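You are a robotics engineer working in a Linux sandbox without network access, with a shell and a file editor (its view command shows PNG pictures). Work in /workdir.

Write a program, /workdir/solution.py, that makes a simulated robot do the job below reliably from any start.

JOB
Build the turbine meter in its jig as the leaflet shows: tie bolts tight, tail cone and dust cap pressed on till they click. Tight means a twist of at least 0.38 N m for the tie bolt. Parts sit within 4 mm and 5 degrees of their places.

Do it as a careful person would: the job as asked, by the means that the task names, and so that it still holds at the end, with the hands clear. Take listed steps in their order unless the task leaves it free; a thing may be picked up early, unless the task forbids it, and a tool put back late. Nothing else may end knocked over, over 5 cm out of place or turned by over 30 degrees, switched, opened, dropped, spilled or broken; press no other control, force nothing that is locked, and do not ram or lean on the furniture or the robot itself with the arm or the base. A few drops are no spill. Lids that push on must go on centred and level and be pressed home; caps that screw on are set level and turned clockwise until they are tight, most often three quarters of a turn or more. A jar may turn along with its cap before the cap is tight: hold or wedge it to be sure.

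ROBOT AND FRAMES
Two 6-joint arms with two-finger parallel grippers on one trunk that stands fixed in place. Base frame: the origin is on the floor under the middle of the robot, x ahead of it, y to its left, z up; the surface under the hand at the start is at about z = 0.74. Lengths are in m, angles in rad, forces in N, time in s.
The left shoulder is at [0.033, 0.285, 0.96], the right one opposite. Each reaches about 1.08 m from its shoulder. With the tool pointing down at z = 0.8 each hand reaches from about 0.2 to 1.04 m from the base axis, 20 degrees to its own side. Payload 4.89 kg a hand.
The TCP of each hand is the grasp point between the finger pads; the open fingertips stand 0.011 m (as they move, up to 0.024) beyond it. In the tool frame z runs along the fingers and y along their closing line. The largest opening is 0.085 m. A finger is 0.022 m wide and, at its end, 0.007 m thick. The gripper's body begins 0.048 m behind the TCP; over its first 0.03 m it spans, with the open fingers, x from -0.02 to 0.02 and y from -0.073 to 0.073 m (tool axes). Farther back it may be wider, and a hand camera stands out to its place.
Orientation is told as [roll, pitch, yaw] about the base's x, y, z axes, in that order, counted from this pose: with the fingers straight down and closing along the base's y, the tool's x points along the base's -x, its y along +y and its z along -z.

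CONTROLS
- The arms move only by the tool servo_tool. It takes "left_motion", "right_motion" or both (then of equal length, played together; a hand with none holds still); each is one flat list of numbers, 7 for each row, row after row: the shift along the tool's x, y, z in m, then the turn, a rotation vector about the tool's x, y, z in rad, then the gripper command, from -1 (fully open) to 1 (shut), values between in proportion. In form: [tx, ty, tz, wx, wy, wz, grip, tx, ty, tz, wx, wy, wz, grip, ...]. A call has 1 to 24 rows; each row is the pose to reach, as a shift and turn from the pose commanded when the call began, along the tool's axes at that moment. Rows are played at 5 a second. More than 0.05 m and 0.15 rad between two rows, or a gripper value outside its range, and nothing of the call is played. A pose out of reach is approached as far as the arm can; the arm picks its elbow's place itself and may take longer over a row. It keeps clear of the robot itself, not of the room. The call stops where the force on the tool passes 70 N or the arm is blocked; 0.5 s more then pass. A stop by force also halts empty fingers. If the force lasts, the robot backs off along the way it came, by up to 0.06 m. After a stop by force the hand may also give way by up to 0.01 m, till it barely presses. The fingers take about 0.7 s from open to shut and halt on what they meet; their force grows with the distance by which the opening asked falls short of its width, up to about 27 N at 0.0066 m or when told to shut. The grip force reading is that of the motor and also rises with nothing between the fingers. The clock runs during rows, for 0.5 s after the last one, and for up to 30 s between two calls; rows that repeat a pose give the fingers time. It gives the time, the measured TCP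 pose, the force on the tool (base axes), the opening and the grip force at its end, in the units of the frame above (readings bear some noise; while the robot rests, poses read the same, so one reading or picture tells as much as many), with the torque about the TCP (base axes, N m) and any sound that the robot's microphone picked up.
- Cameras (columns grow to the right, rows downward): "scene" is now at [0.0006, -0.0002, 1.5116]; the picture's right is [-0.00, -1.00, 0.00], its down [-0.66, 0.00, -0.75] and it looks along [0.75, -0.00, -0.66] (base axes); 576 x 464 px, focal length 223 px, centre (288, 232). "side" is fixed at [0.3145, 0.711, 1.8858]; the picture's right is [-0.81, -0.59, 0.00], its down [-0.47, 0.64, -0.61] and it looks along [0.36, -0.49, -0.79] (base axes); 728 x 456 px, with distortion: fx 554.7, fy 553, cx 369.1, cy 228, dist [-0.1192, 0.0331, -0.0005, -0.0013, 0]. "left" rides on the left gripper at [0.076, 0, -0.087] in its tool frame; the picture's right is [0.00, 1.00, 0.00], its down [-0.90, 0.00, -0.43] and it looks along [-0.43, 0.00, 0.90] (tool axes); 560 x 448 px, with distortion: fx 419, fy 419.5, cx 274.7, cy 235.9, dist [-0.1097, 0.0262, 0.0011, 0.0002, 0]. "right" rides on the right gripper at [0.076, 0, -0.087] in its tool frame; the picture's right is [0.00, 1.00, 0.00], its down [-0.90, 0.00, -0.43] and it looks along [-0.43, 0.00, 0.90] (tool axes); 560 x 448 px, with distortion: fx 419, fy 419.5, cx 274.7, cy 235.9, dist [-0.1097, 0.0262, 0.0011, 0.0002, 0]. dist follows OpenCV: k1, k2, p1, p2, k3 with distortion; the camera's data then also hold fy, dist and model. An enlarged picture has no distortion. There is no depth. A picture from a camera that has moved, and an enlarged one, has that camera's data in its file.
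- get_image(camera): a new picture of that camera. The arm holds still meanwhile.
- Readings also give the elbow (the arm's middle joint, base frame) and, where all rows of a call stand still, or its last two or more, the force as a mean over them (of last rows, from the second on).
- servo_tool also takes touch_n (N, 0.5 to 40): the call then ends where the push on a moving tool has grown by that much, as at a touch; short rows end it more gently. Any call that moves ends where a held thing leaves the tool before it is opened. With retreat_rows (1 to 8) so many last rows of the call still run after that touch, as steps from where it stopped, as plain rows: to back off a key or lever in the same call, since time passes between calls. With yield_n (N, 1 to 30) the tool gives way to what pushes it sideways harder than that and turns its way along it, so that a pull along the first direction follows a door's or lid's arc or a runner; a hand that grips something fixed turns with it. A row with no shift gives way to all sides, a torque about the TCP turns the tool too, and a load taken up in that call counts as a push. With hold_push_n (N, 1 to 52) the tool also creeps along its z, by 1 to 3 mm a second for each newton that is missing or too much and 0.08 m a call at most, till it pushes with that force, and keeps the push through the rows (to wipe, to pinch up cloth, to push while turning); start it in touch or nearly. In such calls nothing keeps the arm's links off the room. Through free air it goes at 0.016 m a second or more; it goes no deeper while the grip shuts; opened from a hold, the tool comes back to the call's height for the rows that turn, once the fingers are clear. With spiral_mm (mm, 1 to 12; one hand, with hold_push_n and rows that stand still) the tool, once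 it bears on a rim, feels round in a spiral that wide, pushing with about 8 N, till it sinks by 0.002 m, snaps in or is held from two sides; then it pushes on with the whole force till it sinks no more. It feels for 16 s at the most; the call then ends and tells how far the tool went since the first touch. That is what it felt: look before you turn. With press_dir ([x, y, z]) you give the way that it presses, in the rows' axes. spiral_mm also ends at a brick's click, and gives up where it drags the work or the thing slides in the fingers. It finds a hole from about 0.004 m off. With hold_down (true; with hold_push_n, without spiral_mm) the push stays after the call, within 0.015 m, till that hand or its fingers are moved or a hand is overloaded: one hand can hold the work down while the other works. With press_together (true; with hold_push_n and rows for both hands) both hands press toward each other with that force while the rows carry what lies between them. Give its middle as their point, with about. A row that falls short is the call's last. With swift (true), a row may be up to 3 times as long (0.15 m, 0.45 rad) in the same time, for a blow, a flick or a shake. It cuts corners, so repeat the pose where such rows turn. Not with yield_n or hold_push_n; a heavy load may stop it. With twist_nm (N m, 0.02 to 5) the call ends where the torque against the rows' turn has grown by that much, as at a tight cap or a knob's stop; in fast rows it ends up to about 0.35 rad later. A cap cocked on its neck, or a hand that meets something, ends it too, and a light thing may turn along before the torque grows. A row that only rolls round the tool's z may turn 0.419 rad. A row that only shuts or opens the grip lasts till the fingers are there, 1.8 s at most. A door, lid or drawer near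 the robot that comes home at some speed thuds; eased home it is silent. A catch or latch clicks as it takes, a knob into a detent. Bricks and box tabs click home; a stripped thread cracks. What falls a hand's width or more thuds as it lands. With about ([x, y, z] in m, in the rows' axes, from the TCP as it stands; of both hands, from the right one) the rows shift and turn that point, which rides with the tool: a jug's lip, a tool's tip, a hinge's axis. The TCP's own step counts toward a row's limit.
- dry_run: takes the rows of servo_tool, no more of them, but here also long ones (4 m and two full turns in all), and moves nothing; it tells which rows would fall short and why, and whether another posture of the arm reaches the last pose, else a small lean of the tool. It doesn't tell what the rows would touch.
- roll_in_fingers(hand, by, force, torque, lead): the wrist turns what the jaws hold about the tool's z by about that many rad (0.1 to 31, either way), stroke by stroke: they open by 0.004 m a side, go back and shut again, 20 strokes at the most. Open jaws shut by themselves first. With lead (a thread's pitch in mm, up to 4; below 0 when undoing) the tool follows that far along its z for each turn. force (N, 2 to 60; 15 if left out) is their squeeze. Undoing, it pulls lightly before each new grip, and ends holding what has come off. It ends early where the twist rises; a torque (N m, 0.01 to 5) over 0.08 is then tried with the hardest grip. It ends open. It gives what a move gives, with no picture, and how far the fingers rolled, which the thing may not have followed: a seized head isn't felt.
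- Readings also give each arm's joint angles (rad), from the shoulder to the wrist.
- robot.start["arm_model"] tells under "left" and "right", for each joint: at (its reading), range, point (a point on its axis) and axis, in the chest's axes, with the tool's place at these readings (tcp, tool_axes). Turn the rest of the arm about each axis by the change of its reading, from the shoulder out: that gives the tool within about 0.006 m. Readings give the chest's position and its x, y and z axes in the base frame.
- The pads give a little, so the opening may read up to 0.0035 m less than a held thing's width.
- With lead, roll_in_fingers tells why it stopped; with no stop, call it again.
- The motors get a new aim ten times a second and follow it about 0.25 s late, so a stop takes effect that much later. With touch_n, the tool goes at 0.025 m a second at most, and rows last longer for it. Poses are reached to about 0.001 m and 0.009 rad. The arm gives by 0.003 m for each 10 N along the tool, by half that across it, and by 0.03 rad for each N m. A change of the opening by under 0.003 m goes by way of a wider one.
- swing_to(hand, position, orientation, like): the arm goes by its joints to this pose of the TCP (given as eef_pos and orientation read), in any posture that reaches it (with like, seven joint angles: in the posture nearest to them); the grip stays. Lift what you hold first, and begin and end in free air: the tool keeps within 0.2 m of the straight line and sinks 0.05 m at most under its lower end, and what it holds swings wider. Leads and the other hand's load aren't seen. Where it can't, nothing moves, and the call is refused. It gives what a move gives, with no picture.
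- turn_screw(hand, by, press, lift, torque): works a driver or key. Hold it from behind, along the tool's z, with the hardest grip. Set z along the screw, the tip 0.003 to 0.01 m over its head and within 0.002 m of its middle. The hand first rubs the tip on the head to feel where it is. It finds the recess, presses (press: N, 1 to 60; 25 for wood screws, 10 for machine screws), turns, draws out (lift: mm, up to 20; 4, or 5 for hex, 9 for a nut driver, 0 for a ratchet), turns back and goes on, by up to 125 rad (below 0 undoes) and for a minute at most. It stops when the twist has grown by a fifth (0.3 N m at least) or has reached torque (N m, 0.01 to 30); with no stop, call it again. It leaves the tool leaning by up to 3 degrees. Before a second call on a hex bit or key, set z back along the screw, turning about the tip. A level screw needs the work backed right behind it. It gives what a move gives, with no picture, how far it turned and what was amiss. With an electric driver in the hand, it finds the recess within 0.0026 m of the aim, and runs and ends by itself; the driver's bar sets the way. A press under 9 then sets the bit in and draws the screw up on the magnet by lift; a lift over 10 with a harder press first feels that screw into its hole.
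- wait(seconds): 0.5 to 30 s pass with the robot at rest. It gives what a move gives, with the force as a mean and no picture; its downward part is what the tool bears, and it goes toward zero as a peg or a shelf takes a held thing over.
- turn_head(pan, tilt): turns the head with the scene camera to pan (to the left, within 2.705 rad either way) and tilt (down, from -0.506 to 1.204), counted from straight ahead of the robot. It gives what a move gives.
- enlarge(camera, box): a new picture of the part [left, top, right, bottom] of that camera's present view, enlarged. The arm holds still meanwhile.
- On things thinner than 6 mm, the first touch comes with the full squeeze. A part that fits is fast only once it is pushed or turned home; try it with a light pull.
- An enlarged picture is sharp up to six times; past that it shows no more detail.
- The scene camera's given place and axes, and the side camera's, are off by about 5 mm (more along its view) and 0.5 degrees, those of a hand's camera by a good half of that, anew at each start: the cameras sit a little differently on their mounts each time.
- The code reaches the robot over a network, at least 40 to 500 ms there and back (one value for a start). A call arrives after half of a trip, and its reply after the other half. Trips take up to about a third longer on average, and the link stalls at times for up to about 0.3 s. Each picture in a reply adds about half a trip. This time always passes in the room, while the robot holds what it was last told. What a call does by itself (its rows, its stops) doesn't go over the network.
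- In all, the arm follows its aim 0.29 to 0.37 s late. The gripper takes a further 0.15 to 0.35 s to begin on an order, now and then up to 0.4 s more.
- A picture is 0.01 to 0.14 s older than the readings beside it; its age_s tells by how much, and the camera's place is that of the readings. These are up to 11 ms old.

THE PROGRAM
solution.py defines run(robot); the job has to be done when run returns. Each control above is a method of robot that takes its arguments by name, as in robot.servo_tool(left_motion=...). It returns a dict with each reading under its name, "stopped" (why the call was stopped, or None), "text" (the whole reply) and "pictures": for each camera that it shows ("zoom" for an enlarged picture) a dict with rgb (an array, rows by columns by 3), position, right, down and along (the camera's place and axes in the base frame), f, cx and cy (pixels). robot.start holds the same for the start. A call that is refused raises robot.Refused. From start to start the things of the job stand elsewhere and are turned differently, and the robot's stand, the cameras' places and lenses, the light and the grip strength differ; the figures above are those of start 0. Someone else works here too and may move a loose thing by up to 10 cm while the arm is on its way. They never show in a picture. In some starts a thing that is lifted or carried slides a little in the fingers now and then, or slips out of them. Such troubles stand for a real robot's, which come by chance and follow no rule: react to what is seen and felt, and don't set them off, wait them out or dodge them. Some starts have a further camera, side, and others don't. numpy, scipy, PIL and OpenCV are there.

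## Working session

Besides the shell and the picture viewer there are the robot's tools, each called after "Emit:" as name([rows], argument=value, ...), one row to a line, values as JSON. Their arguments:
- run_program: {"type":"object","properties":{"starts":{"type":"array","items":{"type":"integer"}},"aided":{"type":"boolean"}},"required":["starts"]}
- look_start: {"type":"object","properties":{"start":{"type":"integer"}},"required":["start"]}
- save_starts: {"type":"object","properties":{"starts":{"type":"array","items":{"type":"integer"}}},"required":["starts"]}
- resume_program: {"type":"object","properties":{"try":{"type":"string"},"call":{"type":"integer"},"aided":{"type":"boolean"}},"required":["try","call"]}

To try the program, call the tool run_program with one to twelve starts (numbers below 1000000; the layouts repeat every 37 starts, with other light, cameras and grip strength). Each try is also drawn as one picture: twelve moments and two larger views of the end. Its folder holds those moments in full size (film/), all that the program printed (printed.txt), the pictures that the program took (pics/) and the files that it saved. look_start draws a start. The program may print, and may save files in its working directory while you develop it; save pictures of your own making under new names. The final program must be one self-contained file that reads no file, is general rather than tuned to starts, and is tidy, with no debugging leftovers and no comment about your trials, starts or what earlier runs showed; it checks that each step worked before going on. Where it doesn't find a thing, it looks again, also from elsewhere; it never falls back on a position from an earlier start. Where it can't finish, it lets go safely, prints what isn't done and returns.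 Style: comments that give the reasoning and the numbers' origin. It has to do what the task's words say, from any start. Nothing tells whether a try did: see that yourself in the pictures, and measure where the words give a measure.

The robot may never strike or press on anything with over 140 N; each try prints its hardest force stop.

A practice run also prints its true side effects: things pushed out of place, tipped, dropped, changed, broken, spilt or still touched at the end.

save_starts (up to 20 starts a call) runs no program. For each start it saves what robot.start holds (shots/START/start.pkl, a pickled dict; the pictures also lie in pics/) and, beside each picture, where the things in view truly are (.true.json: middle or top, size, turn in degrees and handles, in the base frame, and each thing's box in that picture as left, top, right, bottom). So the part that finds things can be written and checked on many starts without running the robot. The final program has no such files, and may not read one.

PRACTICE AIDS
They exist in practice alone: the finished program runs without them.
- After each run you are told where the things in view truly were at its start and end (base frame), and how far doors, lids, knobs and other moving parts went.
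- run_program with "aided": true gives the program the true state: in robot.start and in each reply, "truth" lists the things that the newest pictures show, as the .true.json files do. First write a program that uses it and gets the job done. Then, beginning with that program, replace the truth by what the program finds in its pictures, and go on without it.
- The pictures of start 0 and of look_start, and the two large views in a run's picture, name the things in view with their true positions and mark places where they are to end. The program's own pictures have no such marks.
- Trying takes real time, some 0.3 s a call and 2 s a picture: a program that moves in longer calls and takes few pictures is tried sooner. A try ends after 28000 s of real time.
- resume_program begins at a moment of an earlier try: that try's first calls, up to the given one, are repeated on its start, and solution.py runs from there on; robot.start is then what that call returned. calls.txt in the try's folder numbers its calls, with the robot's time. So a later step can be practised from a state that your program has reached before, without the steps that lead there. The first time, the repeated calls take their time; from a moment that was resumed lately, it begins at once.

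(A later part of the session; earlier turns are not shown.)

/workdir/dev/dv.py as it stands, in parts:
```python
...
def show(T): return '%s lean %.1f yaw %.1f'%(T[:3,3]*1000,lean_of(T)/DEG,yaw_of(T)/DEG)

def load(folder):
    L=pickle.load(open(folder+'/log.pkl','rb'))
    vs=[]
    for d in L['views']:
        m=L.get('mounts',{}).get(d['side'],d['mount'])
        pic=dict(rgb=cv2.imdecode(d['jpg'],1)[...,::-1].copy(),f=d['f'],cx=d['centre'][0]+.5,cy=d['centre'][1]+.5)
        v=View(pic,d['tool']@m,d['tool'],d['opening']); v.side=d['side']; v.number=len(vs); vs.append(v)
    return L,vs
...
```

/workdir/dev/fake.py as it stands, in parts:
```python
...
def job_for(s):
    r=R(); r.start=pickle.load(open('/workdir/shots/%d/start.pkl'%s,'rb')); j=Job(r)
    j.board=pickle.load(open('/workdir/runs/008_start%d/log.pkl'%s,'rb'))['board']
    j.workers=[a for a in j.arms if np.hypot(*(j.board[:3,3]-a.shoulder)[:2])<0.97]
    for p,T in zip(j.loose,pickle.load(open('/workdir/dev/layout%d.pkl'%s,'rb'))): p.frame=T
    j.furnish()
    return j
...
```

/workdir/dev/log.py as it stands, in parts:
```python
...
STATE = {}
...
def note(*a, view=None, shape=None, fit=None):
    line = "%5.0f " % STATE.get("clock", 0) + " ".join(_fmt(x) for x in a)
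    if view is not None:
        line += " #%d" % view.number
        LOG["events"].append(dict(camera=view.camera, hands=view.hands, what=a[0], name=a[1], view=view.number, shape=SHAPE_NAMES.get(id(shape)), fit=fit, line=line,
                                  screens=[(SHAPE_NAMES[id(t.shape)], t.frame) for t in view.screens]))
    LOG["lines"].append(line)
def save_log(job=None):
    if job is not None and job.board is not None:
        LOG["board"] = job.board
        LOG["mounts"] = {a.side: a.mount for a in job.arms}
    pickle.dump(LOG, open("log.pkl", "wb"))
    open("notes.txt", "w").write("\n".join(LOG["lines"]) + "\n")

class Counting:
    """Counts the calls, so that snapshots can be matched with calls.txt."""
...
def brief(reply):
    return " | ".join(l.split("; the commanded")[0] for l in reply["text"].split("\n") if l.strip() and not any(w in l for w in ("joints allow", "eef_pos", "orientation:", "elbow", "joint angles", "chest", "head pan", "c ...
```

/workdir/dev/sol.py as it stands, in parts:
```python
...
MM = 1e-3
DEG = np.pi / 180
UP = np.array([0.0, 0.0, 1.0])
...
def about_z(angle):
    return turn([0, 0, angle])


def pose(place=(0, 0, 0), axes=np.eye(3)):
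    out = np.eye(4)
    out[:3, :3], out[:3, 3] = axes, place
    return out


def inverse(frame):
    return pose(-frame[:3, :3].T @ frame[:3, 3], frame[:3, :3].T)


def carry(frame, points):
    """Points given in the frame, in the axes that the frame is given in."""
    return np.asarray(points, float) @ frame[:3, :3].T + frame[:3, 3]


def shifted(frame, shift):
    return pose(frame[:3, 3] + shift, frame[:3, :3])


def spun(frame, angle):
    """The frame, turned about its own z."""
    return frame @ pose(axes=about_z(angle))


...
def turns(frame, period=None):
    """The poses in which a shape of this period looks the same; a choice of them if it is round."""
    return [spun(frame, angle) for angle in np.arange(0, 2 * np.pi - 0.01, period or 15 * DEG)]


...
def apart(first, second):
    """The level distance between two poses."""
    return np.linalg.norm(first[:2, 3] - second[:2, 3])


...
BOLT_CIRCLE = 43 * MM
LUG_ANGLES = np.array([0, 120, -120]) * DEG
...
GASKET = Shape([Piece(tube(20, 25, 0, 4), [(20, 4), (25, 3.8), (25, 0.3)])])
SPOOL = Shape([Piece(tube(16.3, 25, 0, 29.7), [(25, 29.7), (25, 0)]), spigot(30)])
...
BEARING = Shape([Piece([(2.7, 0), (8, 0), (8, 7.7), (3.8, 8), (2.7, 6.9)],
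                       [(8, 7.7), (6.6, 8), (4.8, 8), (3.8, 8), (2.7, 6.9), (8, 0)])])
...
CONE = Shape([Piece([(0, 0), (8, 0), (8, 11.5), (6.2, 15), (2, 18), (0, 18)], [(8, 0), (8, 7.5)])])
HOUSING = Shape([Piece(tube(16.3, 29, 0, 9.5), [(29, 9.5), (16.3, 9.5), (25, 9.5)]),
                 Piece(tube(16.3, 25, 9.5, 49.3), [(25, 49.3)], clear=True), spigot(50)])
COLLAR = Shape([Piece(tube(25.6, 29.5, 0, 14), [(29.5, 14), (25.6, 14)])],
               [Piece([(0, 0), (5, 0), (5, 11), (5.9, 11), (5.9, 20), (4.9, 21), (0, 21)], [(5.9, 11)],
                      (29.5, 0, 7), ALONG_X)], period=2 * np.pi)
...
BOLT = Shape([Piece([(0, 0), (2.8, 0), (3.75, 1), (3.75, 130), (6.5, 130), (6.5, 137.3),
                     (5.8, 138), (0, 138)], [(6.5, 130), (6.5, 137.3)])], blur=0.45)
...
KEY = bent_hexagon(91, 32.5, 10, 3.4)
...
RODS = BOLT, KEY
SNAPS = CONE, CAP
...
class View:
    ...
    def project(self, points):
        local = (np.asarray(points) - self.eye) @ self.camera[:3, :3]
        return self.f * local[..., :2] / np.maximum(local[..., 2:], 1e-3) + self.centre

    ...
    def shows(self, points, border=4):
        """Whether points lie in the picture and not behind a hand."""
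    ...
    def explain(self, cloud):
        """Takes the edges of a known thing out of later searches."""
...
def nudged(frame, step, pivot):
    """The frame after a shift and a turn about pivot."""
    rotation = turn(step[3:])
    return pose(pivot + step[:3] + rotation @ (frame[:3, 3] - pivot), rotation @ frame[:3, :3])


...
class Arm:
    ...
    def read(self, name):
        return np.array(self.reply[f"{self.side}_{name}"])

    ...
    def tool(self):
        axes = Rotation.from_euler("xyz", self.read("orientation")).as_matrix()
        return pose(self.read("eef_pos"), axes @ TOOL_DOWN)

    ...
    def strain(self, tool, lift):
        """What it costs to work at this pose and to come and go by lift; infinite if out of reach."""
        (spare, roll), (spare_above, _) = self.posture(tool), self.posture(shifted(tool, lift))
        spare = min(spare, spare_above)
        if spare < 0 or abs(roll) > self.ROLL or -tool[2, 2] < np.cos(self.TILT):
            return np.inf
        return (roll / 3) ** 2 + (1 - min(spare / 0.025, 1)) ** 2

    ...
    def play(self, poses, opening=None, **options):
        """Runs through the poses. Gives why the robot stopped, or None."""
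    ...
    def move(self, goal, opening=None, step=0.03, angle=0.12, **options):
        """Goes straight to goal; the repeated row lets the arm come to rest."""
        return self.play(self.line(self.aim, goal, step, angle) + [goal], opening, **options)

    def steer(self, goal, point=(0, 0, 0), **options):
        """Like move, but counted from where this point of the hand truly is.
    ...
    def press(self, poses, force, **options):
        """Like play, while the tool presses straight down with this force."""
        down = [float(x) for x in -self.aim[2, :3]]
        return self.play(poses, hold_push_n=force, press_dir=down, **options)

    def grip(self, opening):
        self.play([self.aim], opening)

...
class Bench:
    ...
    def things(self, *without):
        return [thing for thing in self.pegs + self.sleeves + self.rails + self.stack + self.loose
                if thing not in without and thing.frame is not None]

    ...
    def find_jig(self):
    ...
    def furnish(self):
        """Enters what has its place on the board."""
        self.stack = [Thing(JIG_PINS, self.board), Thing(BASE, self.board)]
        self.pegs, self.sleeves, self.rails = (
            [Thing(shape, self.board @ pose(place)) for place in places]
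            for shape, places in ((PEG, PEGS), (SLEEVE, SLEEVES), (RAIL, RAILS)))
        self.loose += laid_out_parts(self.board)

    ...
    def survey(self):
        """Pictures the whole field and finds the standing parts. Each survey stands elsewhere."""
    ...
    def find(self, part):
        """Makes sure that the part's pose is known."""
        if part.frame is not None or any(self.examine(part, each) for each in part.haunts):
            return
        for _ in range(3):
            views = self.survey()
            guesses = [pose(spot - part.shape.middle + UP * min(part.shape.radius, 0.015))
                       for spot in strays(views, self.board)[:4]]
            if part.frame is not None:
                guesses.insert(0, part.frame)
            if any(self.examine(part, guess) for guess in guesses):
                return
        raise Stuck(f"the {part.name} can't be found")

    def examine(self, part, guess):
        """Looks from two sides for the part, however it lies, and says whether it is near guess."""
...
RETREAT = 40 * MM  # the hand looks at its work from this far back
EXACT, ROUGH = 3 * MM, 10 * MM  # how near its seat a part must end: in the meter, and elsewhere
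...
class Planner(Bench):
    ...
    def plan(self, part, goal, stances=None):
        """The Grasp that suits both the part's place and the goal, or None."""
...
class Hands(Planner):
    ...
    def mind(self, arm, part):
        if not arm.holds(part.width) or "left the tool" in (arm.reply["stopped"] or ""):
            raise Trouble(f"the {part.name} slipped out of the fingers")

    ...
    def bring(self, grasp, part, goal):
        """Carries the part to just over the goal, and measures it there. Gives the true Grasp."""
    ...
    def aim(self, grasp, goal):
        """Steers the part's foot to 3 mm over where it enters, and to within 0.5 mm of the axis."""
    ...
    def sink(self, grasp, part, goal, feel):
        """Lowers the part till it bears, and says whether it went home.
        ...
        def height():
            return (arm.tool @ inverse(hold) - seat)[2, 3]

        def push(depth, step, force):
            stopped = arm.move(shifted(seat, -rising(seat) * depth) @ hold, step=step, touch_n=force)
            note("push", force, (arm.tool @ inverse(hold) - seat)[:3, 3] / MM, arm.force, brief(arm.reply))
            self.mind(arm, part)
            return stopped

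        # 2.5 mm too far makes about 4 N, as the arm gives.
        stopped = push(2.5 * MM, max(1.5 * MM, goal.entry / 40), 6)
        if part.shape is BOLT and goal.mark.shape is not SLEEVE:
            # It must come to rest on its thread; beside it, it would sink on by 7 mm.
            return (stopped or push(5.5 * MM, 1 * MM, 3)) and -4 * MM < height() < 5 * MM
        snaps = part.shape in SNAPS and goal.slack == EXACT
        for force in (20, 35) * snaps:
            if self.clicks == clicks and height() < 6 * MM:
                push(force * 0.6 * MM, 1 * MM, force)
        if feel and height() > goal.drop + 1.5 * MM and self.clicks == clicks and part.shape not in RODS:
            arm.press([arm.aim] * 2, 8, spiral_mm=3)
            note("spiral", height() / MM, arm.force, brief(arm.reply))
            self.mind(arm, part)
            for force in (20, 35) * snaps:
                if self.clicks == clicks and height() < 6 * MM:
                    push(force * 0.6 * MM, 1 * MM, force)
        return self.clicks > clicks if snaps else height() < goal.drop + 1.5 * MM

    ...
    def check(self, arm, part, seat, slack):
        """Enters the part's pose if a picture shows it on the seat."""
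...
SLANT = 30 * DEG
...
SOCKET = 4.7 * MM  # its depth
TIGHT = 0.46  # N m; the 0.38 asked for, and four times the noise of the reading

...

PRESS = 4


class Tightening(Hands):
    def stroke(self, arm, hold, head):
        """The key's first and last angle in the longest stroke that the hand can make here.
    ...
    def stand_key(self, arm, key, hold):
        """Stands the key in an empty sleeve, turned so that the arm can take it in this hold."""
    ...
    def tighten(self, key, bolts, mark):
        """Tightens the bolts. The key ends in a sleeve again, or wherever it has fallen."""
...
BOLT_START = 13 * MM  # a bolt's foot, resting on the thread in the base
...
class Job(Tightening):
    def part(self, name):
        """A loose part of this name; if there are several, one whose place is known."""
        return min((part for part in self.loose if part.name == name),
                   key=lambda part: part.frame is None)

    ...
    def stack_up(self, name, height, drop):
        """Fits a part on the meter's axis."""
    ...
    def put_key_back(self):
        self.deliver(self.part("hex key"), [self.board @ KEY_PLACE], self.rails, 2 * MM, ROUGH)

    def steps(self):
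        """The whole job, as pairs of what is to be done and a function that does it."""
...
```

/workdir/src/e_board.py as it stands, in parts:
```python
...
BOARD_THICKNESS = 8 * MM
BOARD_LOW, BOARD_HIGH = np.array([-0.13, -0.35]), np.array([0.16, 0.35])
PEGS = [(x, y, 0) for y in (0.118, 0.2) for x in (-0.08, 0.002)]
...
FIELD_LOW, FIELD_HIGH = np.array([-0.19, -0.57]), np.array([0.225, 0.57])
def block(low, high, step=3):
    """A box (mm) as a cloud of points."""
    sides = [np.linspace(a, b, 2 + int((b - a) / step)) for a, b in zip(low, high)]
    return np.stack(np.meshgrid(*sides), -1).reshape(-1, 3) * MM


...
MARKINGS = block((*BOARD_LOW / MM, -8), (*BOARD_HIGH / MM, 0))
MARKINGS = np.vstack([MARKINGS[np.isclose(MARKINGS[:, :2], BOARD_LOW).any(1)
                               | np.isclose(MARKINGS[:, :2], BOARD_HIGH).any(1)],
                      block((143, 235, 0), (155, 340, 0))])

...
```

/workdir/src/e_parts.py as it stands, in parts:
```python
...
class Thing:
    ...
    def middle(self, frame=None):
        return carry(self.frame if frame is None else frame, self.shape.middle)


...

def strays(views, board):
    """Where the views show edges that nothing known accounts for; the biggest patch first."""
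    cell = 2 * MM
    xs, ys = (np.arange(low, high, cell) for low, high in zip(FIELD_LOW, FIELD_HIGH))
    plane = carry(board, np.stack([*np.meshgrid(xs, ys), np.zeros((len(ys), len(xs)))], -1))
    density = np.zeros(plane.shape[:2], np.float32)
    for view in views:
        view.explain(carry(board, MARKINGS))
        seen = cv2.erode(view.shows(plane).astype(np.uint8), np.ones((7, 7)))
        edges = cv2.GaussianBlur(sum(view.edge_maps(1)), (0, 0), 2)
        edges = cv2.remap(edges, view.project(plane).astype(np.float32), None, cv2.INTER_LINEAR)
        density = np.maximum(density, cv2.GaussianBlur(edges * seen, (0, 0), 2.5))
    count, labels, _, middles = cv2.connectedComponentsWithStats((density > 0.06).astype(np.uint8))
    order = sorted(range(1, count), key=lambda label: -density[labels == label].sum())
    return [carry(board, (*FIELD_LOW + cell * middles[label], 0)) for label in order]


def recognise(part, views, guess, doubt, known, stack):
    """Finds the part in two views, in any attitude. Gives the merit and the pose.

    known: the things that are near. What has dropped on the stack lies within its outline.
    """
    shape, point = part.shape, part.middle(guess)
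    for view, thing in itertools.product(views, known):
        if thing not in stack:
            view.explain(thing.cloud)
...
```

View /workdir/pics/m.png

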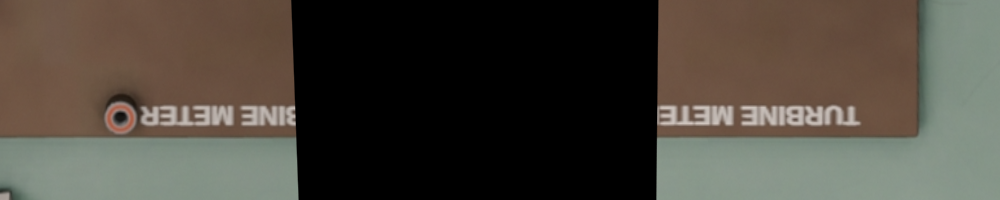

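```bash
cd /workdir && export OMP_NUM_THREADS=1 OPENBLAS_NUM_THREADS=1 && python3 - <<'E'
import re
p='src/e_board.py'; s=open(p).read()
s=s.replace("np.array([-0.13, -0.35]), np.array([0.16, 0.35])","np.array([-0.13, -0.36]), np.array([0.17, 0.36])")
s=s.replace("block((143, 235, 0), (155, 340, 0))","block((152, 220, 0), (164, 330, 0))")
open(p,'w').write(s)
p='src/e_parts.py'; s=open(p).read()
a=s.index("def strays("); b=s.index("def recognise(")
s=s[:a]+'''def strays(views, board):
    """Where the views show what is neither background nor a known thing; the plainest first."""
    cell, rim = 2 * MM, 25 * MM  # the field's rim shows the bench's edge and the leaflet
    xs, ys = (np.arange(low + rim, high - rim, cell) for low, high in zip(FIELD_LOW, FIELD_HIGH))
    plane = carry(board, np.stack([*np.meshgrid(xs, ys), np.zeros((len(ys), len(xs)))], -1))
    cover = np.zeros(plane.shape[:2], np.float32)
    for view in views:
        view.explain(carry(board, MARKINGS))
        # Board and bench are plain, so a median over some 60 mm gives the background.
        image = np.clip(view.image, 0, 255).astype(np.uint8)
        odd = np.linalg.norm(view.image - cv2.medianBlur(image, 101), axis=-1)
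        odd = np.clip(odd / 20 - 1, 0, 1) * cv2.erode(view.unexplained, np.ones((7, 7)))
        odd = cv2.remap(odd, view.project(plane).astype(np.float32), None, cv2.INTER_LINEAR)
        odd *= cv2.erode(view.shows(plane).astype(np.uint8), np.ones((7, 7)))
        cover = np.maximum(cover, cv2.GaussianBlur(odd, (0, 0), 2))
    # Shadows come to 0.35, a thin rod to 0.6.
    count, labels, _, middles = cv2.connectedComponentsWithStats((cover > 0.35).astype(np.uint8))
    order = sorted(range(1, count), key=lambda label: -(cover[labels == label] - 0.35).sum())
    return [carry(board, (*FIELD_LOW + rim + cell * middles[label], 0)) for label in order]


'''+s[b:]
open(p,'w').write(s)
E
dev/build.sh dev/log.py; cd dev; cat > u7.py <<'E'
from fake import *
for s,k0,skip in ((11,32,(SPOOL,)),(11,40,(SPOOL,BEARING)),(11,48,(SPOOL,CONE)),(4,9,(BEARING,CONE,HOUSING)),(5,9,(BEARING,CONE,HOUSING,KEY)),(3,9,(BEARING,CONE,KEY)),(2,9,(COLLAR,)),(9,9,(GASKET,))):
    L,vs=load('/workdir/runs/015_start%d'%s); j=job_for(s); B=L['board']
    if k0==9: k0=[v.number for v in vs if v.tool[2,3]>1.15][0]
    views=vs[k0:k0+8]
    for t in j.things():
        if t.shape not in skip:
            for v in views: v.explain(t.cloud)
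    t0=time.time(); S=strays(views,B)
    lost=[t for t in j.loose if t.shape in skip]
    print(s,len(S),'%.1fs'%(time.time()-t0),[ (lambda t:(t.name[-5:],int(np.linalg.norm((t.middle()-x)[:2])*1000)) if np.linalg.norm((t.middle()-x)[:2])<0.04 else tuple(int(q) for q in carry(inverse(B),x)[:2]*1000))(min(lost,key=lambda t:np.linalg.norm(t.middle()-x))) for x in S[:7]])
E
python3 u7.py
```

```text
11 11 2.2s [('spool', 24), (31, 20), (-13, 141), (59, -68), (41, -311), (42, -219), ('spool', 38)]
11 15 2.2s [('spool', 26), ('aring', 1), ('aring', 0), (-20, 370), (-121, -218), (-121, 349), (2, -5)]
11 11 2.1s [('spool', 26), (' cone', 0), (1, 0), (28, 23), (58, -70), (32, -19), (43, -220)]
4 15 1.9s [('using', 12), ('using', 36), (' cone', 2), ('aring', 1), (12, 372), (196, 129), (180, 24)]
5 19 1.9s [('using', 4), ('x key', 21), ('aring', 0), (' cone', 1), ('aring', 1), (-120, 346), (-120, 304)]
3 15 2.0s [('x key', 21), (' cone', 3), (-116, 303), (-118, 344), (-161, -333), ('aring', 3), (154, 344)]
2 11 1.9s [('ollar', 13), (-107, -200), (47, 373), ('ollar', 5), (-120, -347), (2, 0), (-121, -163)]
9 12 1.8s [(32, 370), (-50, 371), (142, 344), ('asket', 27), (2, 0), (-121, -348), (-33, 408)]
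```

```bash
cd /workdir && sed -n 30,200p dev/t5.py; cat dev/ev.py; ls runs | tail -14; tail -5 runs/015_start4/notes.txt
```

```text
        base = shifted(seat, UP * ((arm.tool @ inverse(hold))[2, 3] - seat[2, 3]))
        arm.play([spun(base, a) @ hold for a in np.linspace(last, first, 2 + int((first - last) / 0.12))[1:]])
        arm.steer(spun(base, first) @ hold)
        arm.grip(0)
        now = first
    seat = spun(shifted(seat, UP * ((arm.tool @ inverse(hold))[2, 3] - seat[2, 3])), last * (strokes > 0))
    arm.aim = arm.tool
    job.release(grasp._replace(seat=seat), bolt)
    job.check(arm, bolt, seat)
    bolt.frame = shifted(job.board @ pose(about_z(angle) @ [BOLT_CIRCLE, 0, 0]), UP * (seat[2, 3] - job.board[2, 3]))
    job.stack.append(bolt)
    return bolt

def twist(arm, tip):
    return (arm.read("moment") + np.cross(arm.tool[:3, 3] - tip, arm.force))[2]

def tip_look(job, arm, key, hold, bolt):
    tip = (arm.tool @ inverse(hold))[:3, 3]
    view = arm.look(tip - UP * 4 * MM, 0.035)
    return view

def key_test(job, s, bolt):
    key = job.find("hex key")
    head = pose(carry(bolt.frame, UP * 0.138))
    grasp, back = job.take_key(key, [head])
    job.stack.remove(bolt)
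    arm, hold = grasp.arm, grasp.hold
    first, length = job.arc(arm, hold, head)
    stroke = FLAT * int((length - 6 * DEG) / FLAT) + 6 * DEG
    if s == 10: stroke = 126 * DEG
    first -= (length - stroke) / 2
    note("arc", arm.side, first / DEG, length / DEG, stroke / DEG)
    def at(angle, z): return spun(shifted(head, UP * z), angle) @ hold
    def tip(): return (arm.tool @ inverse(hold))[:3, 3]
    def orbit(a, b, z, step): return [at(x, z) for x in np.linspace(a, b, 2 + int(abs(b - a) / step))[1:]]
    def measure():
        nonlocal hold
        hold = job.measure_hold(arm, key, hold, Thing(BOLT, shifted(head, -UP * 0.138)))
        view = tip_look(job, arm, key, hold, bolt)
        guess = view.tool @ inverse(hold)
        m, frame = refine([view], KEY, guess, (2 * MM, 2 * MM, 0.01 * MM, 1e-4, 1e-4, 1e-4))
        note("tip", "key", m, view.tool[:3, :3].T @ (frame - guess)[:3, 3] / MM, view=view, shape=KEY, fit=frame)
        view.screens = [Thing(KEY, frame)]
        return view
    job.travel(arm, at(first - stroke, 0.012), below=0.09)
    v1 = measure()
    arm.play(orbit(first - stroke, first - stroke + 100 * DEG, 0.012, 0.12))
    arm.move(arm.aim)
    v2 = measure()
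    m, frame = refine([v1, v2], BOLT, bolt.frame, (2 * MM, 2 * MM, 2 * MM, 1e-4, 1e-4, 1e-4), whole=False)
    note("head", "bolt", m, (frame - bolt.frame)[:3, 3] / MM, inverse(job.board) @ frame, view=v2, shape=BOLT, fit=frame)
    head = pose(carry(frame, UP * 0.138))
    arm.play(orbit(first - stroke + 100 * DEG, first, 0.012, 0.12))
    down = [float(x) for x in -hold[2, :3]]
    def set_on(angle, off=(0, 0, 0)):
        for _ in range(3):
            arm.steer(shifted(at(angle, 1.5 * MM), off), inverse(hold)[:3, 3], step=0.004)
            error = tip() - head[:3, 3] - off
            if np.hypot(*error[:2]) < 0.3 * MM: break
        arm.steer(shifted(at(angle, -6 * MM), off), inverse(hold)[:3, 3], step=0.7 * MM, touch_n=3)
        note("set", error[:2] / MM, (tip() - head[:3, 3]) / MM, arm.force, brief(arm.reply))
    def drive(a, b, step, off=(0, 0, 0), **options):
        if abs(a - b) > 22.5 * step:
            angle, stopped = drive(a, (a + b) / 2, step, off, **options)
            if stopped: return angle, stopped
            a = (a + b) / 2
        z = tip()[2] - head[2, 3]
        arm.aim = shifted(at(a, z), off)
        stopped = arm.play([shifted(t, off) for t in orbit(a, b, z, step)], hold_push_n=4, press_dir=down, **options)
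        angle = a + wrap(yaw_of(arm.tool @ inverse(hold)) - (a + b) / 2) + (b - a) / 2
        note("drive", (a - angle) / DEG, (tip() - head[:3, 3]) / MM, arm.force, twist(arm, tip()), arm.opening / MM, brief(arm.reply))
        return angle, stopped
    def lift(a, b):
        arm.aim = arm.tool
        z = tip()[2] - head[2, 3]
        arm.play([shifted(arm.tool, UP * (7 * MM - z) * f) for f in (0.5, 1, 1)] + orbit(a, b, 7 * MM, 0.13))
    tight = False
    for k in range(26):
        set_on(first)
        if k < 2: note("look", "set", view=tip_look(job, arm, key, hold, bolt))
        angle, stopped = drive(first, first - stroke, 0.12, twist_nm=0.2)
        if k < 2: note("look", "driven", view=tip_look(job, arm, key, hold, bolt))
        if stopped:
            for _ in range(8):
                arm.rest(1.0)
                note("rest", twist(arm, tip()), arm.force, arm.opening / MM, arm.read("grasp_force"), yaw_of(arm.tool @ inverse(hold)) / DEG)
                if abs(twist(arm, tip())) > 0.6: break
                angle, _ = drive(angle, angle - 3 * DEG, 0.02)
            note("look", "tight", view=tip_look(job, arm, key, hold, bolt))
            angle, _ = drive(angle, angle + 8 * DEG, 0.03)
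            tight = True
        lift(angle, first)
        if tight or k % 3 == 0:
            arm.move(arm.aim)
            view = measure()
        head = shifted(head, -UP * (first - angle) * 1.25 * MM / (2 * np.pi) * (k > 0 or 0.7))
        if tight or k % 3 == 0:
            m, frame = refine([view], BOLT, shifted(head, -UP * 0.138), (0.01 * MM, 0.01 * MM, 4 * MM, 1e-4, 1e-4, 1e-4), whole=False, reaches=np.r_[2 * MM, COARSE_TO_FINE])
            note("headz", "bolt", m, (frame[2, 3] + 0.138 - head[2, 3]) / MM, inverse(job.board) @ frame, view=view, shape=BOLT, fit=frame)
            if m > 0.5: head = pose(carry(frame, UP * 0.138))
        if tight: break
        if k == 5 and frame[2, 3] - job.board[2, 3] > 0.0115: break
    # capture range
    for off in ((0, 0, 0), (0.6, 0, 0), (0, 1.0, 0), (-1.5, 0, 0)):
        off = np.array(off) * MM
        note("offset", off / MM)
        set_on(first, off)
        angle, stopped = drive(first, first - 90 * DEG, 0.07, off, twist_nm=0.12)
        lift(angle, first)
    arm.move(at(first, 0.03))
    job.return_key(grasp._replace(hold=hold), key, back)
    return tight

def run(robot):
    job = Job(Counting(robot))
    s = which(robot)
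    try:
        job.find_jig()
        job.survey()
        if s not in (0, 1, 3, 10):
            for step in STEPS:
                flange = job.stack_up(*step)
            for angle in LUG_ANGLES:
                job.set_bolt(flange, angle)
            return
        bolt = bare_bolt(job, 0.0)
        bare_bolt(job, LUG_ANGLES[1], 1)
        bare_bolt(job, LUG_ANGLES[2], 1 if s != 0 else 0)
        print(key_test(job, s, bolt))
    except Exception:
        import traceback; print(traceback.format_exc()[-300:])
    finally:
        save_log(job)
from dv import *
def events(folder,numbers,out='/workdir/pics/m.png',cols=3,scale=0.8):
    L,vs=load(folder); ims=[]
    for n in numbers:
        v=vs[n]; e=[e for e in L['events'] if e['view']==n]
        if e:
            e=e[-1]; v.camera=e.get('camera',v.camera); v.hands=e.get('hands',v.hands); v.screens=[Thing(getattr(sol,s),f) for s,f in e['screens']]
            im=overlay(v,[(getattr(sol,e['shape']),e['fit'])]) if e['shape'] else v.rgb[...,::-1].copy(); cv2.putText(im,e['line'][:60],(2,14),0,.5,(0,255,255))
        else: im=v.rgb[...,::-1].copy()
        ims.append(im)
    mont(ims,min(cols,len(ims)),out,scale)
if __name__=='__main__': events('/workdir/runs/'+sys.argv[1],[int(x) for x in sys.argv[2:]])
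014_start0
014_start1
014_start10
014_start3
015_start0
015_start1
015_start10
015_start11
015_start2
015_start3
015_start4
015_start5
015_start7
015_start9
  773 hold tie bolt 0.48 [-0.68 0.21 -0.57] [-0.11 -0.22 0.37] #68
  773 hold2 tie bolt #69
  804 aim [-0.45 -0.14 -0.14]
  814 lowered [-0.45 0.61 1.36] [-0.40 0.00 0.90] stopped in row 19 (right hand): the force on the tool changed by as much as was asked
  818 check tie bolt 0.89 [0.38 -0.15 -1.94] 0.36 [-21.95 -37.62 13.00] 0.00 #70
```

```bash
cd /workdir && python3 - <<'E'
p='src/f_bench.py'; s=open(p).read()
old=s[s.index("            guesses = [pose(spot - part.shape.middle"):s.index("            if part.frame is not None:\n                guesses.insert")]
new='''            guesses = [pose(spot - part.shape.middle + UP * min(part.shape.radius, 0.015))
                       for spot in strays(views, self.board)[:8]]
            guesses.sort(key=lambda guess: sum(apart(guess, miss) < 0.02 for miss in part.misses) // 2)
'''
s=s.replace(old,new).replace("if any(self.examine(part, guess) for guess in guesses):","if any(self.examine(part, guess) for guess in guesses[:4]):")
open(p,'w').write(s)
p='src/h_key.py'; s=open(p).read()
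s=s.replace("\n\nPRESS = 4\n\n","\n")
s=s.replace("TIGHT = 0.46 ","PRESS = 4  # N; enough to follow the bolt down, too little to push the key through the fingers\nTIGHT = 0.46 ")
open(p,'w').write(s)
p='src/g_hands.py'; s=open(p).read()
old=s[s.index("        snaps = part.shape in SNAPS and goal.slack == EXACT"):s.index("        return self.clicks > clicks if snaps")]
new='''        snaps = part.shape in SNAPS and goal.slack == EXACT
        for spiral in (False, True)[:1 + (feel and part.shape not in RODS)]:
            if spiral and height() > goal.drop + 1.5 * MM and self.clicks == clicks:
                arm.press([arm.aim] * 2, 8, spiral_mm=3)
                note("spiral", height() / MM, arm.force, brief(arm.reply))
                self.mind(arm, part)
            for force in (20, 35) * snaps:
                if self.clicks == clicks and height() < 6 * MM:
                    push(force * 0.6 * MM, 1 * MM, force)
'''
s=s.replace(old,new)
open(p,'w').write(s)
E
cat > dev/common.py <<'E'

STARTS = {0.5278: 0, 0.5741: 1, 0.5431: 2, 0.5586: 3, 0.5105: 4, 0.6767: 5, 0.5511: 6, 0.6919: 7, 0.6179: 8, 0.6212: 9, 0.664: 10, 0.6204: 11}
def which(robot):
    x = robot.start["left_eef_pos"][0]
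    return STARTS[min(STARTS, key=lambda k: abs(k - x))]
class Timeout(Exception): pass
class Limited(Counting):
    limit = 1e9
    def __getattr__(self, name):
        if STATE.get("clock", 0) > self.limit and name not in ("start", "Refused"): raise Timeout("time")
        return Counting.__getattr__(self, name)
def print(*a):
    pass
import builtins, traceback
def guarded(job, action):
    try:
        action()
        builtins.print("done", int(STATE.get("clock", 0)))
    except Exception as e:
        note("END", traceback.format_exc()[-900:])
        builtins.print(type(e).__name__, str(e)[:80], int(STATE.get("clock", 0)))
    finally:
        save_log(job)

DROPS = {}
_pick = Hands.pick
def _dropping_pick(self, part, goal, stances=None):
    grasp = _pick(self, part, goal, stances)
    if DROPS.get(part.name):
        arm = grasp.arm
        shift, tilt = DROPS[part.name].pop(0)
        goal = shifted(arm.aim, self.board[:3, :3] @ (np.array(shift) * MM))
        goal = nudged(goal, np.r_[0, 0, 0, goal[:3, 1] * tilt * DEG], goal[:3, 3])
        arm.move(goal); arm.grip(part.width + 5 * MM); arm.grip(0)
        note("FORCED DROP", part.name)
    return grasp
Hands.pick = _dropping_pick

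def bare_bolt(job, angle, strokes=2):
    """Set a bolt in the bare base and start it by the fingers."""
    bolt = job.part("tie bolt")
    frame = job.board @ pose(about_z(angle) @ [BOLT_CIRCLE, 0, BOLT_START])
    goal = job.goal(bolt, turns(frame), job.stack, 3 * MM)
    stances = [(0, bolt.grasp(y * DEG, 24 * DEG)) for y in range(0, 360, 15)]
    grasp = job.bring(job.pick(bolt, goal, stances), bolt, goal)
    job.aim(grasp, goal)
    note("sunk", job.sink(grasp, bolt, goal, False))
    arm, hold, _, seat = grasp
    ok = lambda a: arm.strain(spun(seat, a) @ hold, UP * 0.01) < 1.2
    first = last = now = 0.0
    while first < 1.5 and ok(first + 0.1): first += 0.1
    while last > -1.5 and ok(last - 0.1): last -= 0.1
    for k in range(strokes):
        base = shifted(seat, UP * ((arm.tool @ inverse(hold))[2, 3] - seat[2, 3]))
        arm.aim = spun(base, now) @ hold
        arm.press([spun(base, a) @ hold for a in np.linspace(now, last, 2 + int((now - last) / 0.12))[1:]], 3)
        note("finger", (inverse(job.board) @ arm.tool @ inverse(hold)), arm.force)
        if k == strokes - 1: break
        arm.aim = arm.tool
        arm.grip(0.021)
        base = shifted(seat, UP * ((arm.tool @ inverse(hold))[2, 3] - seat[2, 3]))
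        arm.play([spun(base, a) @ hold for a in np.linspace(last, first, 2 + int((first - last) / 0.12))[1:]])
        arm.steer(spun(base, first) @ hold)
        arm.grip(0)
        now = first
    seat = shifted(seat, UP * ((arm.tool @ inverse(hold))[2, 3] - seat[2, 3]))
    arm.aim = arm.tool
    arm.grip(0.021)
    arm.move(shifted(arm.aim, UP * RETREAT))
    job.check(arm, bolt, seat, 4 * MM)
    if bolt.frame is None: bolt.frame = seat
    job.loose.remove(bolt); job.stack.append(bolt)
    return bolt
E
cat > dev/t6.py <<'E'

def run(robot):
    s = which(robot)
    robot = Limited(robot); robot.limit = 640
    job = Job(robot)
    def action():
        job.find_jig(); job.survey()
        if s in (0, 1, 10, 3, 4):
            bolt = bare_bolt(job, LUG_ANGLES[{0: 0, 1: 0, 10: 1, 3: 2, 4: 2}[s]], 3)
            job.tighten(job.part("hex key"), [bolt], job.stack[1])
            job.put_key_back()
        elif s == 2:
            job.stack_up("outlet flange", 14, 0); job.stack_up("dust cap", 39, 0)
            DROPS["hex key"] = [((-100, 100, 0), 0)]
            key = job.part("hex key")
            job.stand_key(job.arms[1], key, shifted(key.grasp(np.pi, SLANT), UP * 4 * MM))
            job.put_key_back()
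        elif s == 9:
            DROPS["tie bolt"] = [((-90, 60, 0), 0)]
            bolt = job.part("tie bolt"); sl = job.sleeves[0]
            goal = job.goal(bolt, turns(sl.frame), [sl], 3 * MM)
            job.pick(bolt, goal)
            job.deliver(bolt, goal.seats, [sl], 3 * MM)
            job.stack_up("outlet flange", 14, 0); job.stack_up("dust cap", 39, 0)
        else:
            if s in (5, 6):
                for name in ("gasket", "inlet spool", "flow straightener", "shaft carrier", "bearing", "rotor", "tail cone"):
                    DROPS[name] = [((0, 20, 60), 25 if s == 5 else 0)]
            if s == 8:
                for name in ("clear housing", "pick-up collar", "outlet flange"):
                    DROPS[name] = [((0, 0, 80), 25)]
                job.stack_up("clear housing", 14, 0); job.stack_up("pick-up collar", 24, 0); job.stack_up("outlet flange", 64, 0); job.stack_up("dust cap", 89, 0)
                return
            for what, step in job.steps()[2:]:
                step()
    guarded(job, action)
E
dev/build.sh dev/log.py dev/common.py dev/t6.py; cd dev; export OMP_NUM_THREADS=1 OPENBLAS_NUM_THREADS=1; cat > fake.py <<'E'
"""Offline: plan all steps from the true layout, to check the planner."""
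from dv import *
import sol
sol.note=lambda *a,**k:None
class R: pass
def job_for(s):
    r=R(); r.start=pickle.load(open('/workdir/shots/%d/start.pkl'%s,'rb')); j=Job(r)
    j.board=pickle.load(open('/workdir/runs/008_start%d/log.pkl'%s,'rb'))['board']
    j.workers=[a for a in j.arms if np.hypot(*(j.board[:3,3]-a.shoulder)[:2])<0.97]
    for p,T in zip(j.loose,pickle.load(open('/workdir/dev/layout%d.pkl'%s,'rb'))): p.frame=T
    j.furnish()
    return j
def tell(part,g):
    if g is None: return part.name[-5:]+' NONE'
    return '%s %s%.0f%s'%(part.name[-4:],g.arm.side[0],np.arcsin(-g.hold[2,0])/DEG,' narrow' if g.opening-part.width<0.01 else '')
if __name__=='__main__':
  for s in map(int,sys.argv[1:]):
    j=job_for(s); out=[]; t0=time.time()
    def deliver(part,seats,host,drop=0.0,slack=EXACT):
        goal=j.goal(part,seats,host,drop,slack); g=j.plan(part,goal)
        out.append(tell(part,g)); part.frame=g.seat if g else seats[0]
    j.deliver=deliver; j.empty_hands=lambda p:None
    def pick(part,goal,stances=None):
        g=j.plan(part,goal,stances); out.append('top '+tell(part,g)); return g
    def screw_down(arm,hold,key,bolt,mark):
        a,b=j.stroke(arm,hold,pose(carry(bolt.frame,UP*BOLT.height))); out.append('%.0f'%((a-b)/DEG)); return hold
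    j.pick=pick; j.screw_down=screw_down; j.put=lambda *a:None
    for what,step in j.steps()[2:]: step()
    print(s,'%.0fs'%(time.time()-t0),'|'.join(out),flush=True)
E
(python3 fake.py 0 1 2 3 4 5 > /tmp/f1.txt 2>&1 & python3 fake.py 6 7 8 9 10 11 > /tmp/f2.txt 2>&1; wait); cat /tmp/f1.txt /tmp/f2.txt
```

```text
0 8s sket r-0|pool l-0|ener l8|sket l-0|rier l-0|ring r-8|otor r8|ring r-0|cone r-0|sket r-0|sing r-0|llar r-0|sket l-0|ange l8|bolt r8|bolt r-0|bolt r-0| key r60|top  key r30|126|186|186| cap r16| key r60
1 17s sket r-0|pool l-0|ener r8|sket l-0|rier l-0|ring r-0|otor l-0|ring r24|cone r-0|sket l-0|sing l8|llar r8|sket l-0|ange l8|bolt r16|bolt r16|bolt r8| key r60|top  key r30|126|126|186| cap r8| key r60
2 15s sket r-0|pool l16|ener r-0|sket r-0|rier l8|ring r-0|otor r16|ring r8|cone l8|sket r-0|sing r-0|llar r-0|sket r8|ange l16|bolt r8|bolt r-0|bolt r-0| key r60|top  key r30|126|186|186| cap r8| key r60
3 7s sket r-0|pool r-0|ener r-0|sket r-0|rier r-0|ring r-0|otor r-0|ring r-0|cone r-0|sket r-0|sing r-0|llar r-8|sket r-0|ange r-0|bolt r-0|bolt r-0|bolt r-0| key r60|top  key r30|246|246|246| cap r-0| key r60
4 19s sket r-0|pool l-0|ener r24|sket l-0|rier l8|ring l16|otor r16|ring r-0|cone l-0|sket l-0|sing r8|llar l-0|sket l-0|ange l-0|bolt r16|bolt r16|bolt r8| key r60|top  key r30|126|126|186| cap r8| key r60
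5 13s sket r-0|pool l-0|ener l24|sket l-0|rier l-0|ring l-0|otor r-0|ring l-0|cone l24|sket l-0|sing r8|llar r-0|sket l-0|ange l-0|bolt r16|bolt r16|bolt r8| key r60|top  key r30|126|126|186| cap r8| key r60
6 10s sket r-0|pool l-0|ener l-0|sket l-0|rier l-0|ring l-0|otor r-0|ring r-0|cone r-0|sket r-0|sing l-0|llar r-0|sket l-0|ange l-0|bolt r8|bolt r-0|bolt r-0| key r60|top  key r30|126|186|186| cap r-0| key r60
7 18s sket r-0|pool l-0|ener r-0|sket l-0|rier l-0|ring r-0|otor r-0|ring r-16 narrow|cone r-0|sket r-0|sing r-0|llar r-0|sket l-0|ange l-0|bolt r8|bolt r-0|bolt r-0| key r60|top  key r30|126|186|186| cap r-24| key r60
8 15s sket r-0|pool l-0|ener r8|sket l-0|rier l-0|ring l8|otor r-0|ring l16|cone r16|sket l-0|sing l-0|llar r-8 narrow|sket l-0|ange l8|bolt r16|bolt r16|bolt r8| key r60|top  key r30|126|126|186| cap r8| key r60
9 19s sket r-0|pool l-0|ener r-0|sket l-0|rier l-0|ring r-0|otor l24|ring r16| cone NONE|sket l-0|sing r8|llar r-8|sket l-0|ange l8|bolt r16|bolt r16|bolt r8| key r60|top  key r30|126|126|186| cap r8| key r60
10 9s sket r-0|pool l-0|ener l-0|sket l-0|rier r8|ring r-0|otor r-0|ring r-0|cone r-0|sket r-0|sing r-0|llar r-0|sket l8|ange l16|bolt r-0|bolt r-0|bolt r-0| key r60|top  key r30|186|186|246| cap r-0| key r60
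11 11s sket r-0|pool l8|ener r-0|sket r-0|rier l8|ring r8|otor r8|ring l8|cone r-0|sket r-0|sing r-0|llar r-0|sket r-0|ange l8|bolt r-0|bolt r-0|bolt r-0| key r60|top  key r30|186|246|246| cap r-0| key r60
```

```bash
cd /workdir/dev; export OMP_NUM_THREADS=1 OPENBLAS_NUM_THREADS=1; grep -i "cone" ../runs/015_start9/notes.txt | head; python3 - <<'E'
from fake import *
j=job_for(9)
for p in j.loose[:11]: print(p.name, show(inverse(j.board)@p.frame))
E
```

```text
   69 survey tail cone 0.47 (1005.2 164.9 740.7 l0.0 y-0)
  166 still tail cone [0.60]
  449 plan tail cone left 30.00 [0.03 0.13] (999.9 164.9 768.5 l24.0 y-0) (830.9 6.2 884.5 l24.0 y-15)
  461 locate tail cone 1.00 (999.7 167.1 748.7 l0.0 y-0) 0.40 0.11 0.00 #50
  461 plan tail cone left 30.00 [0.01 -0.14] (997.8 167.5 776.2 l16.0 y-15) (834.2 5.3 884.2 l16.0 y-15)
  465 locate tail cone 0.97 (1000.0 167.0 748.7 l0.0 y-0) 0.40 0.11 0.00 #51
  480 hold tail cone 0.91 [-0.98 0.07 -0.22] [0.00 -0.66 0.02] #52
  493 check tail cone 1.00 [-0.11 -0.00 0.37] 0.21 [1.26 -0.17 108.00] 0.00 #53
outlet flange [140.66 299.98   0.  ] lean 0.0 yaw -60.0
inlet spool [-10.1  379.11  -4.  ] lean 9.2 yaw 0.0
dust cap [ 100.7  -195.09    0.  ] lean 0.0 yaw 0.0
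rotor [143.44  33.87   0.  ] lean 0.0 yaw 0.0
clear housing [  79.19 -420.49   -8.  ] lean 0.0 yaw 0.0
shaft carrier [ 13.01 284.47   0.  ] lean 0.0 yaw 0.0
pick-up collar [-104.91 -284.49    0.  ] lean 0.0 yaw 12.0
flow straightener [ -90.14 -101.45   -0.  ] lean 0.0 yaw 0.0
bearing [-161.76  176.58   -8.  ] lean 0.0 yaw 0.0
bearing [   7.31 -233.94    0.  ] lean 0.0 yaw 0.0
tail cone [170.33 159.82  -8.  ] lean 0.0 yaw 0.0
```

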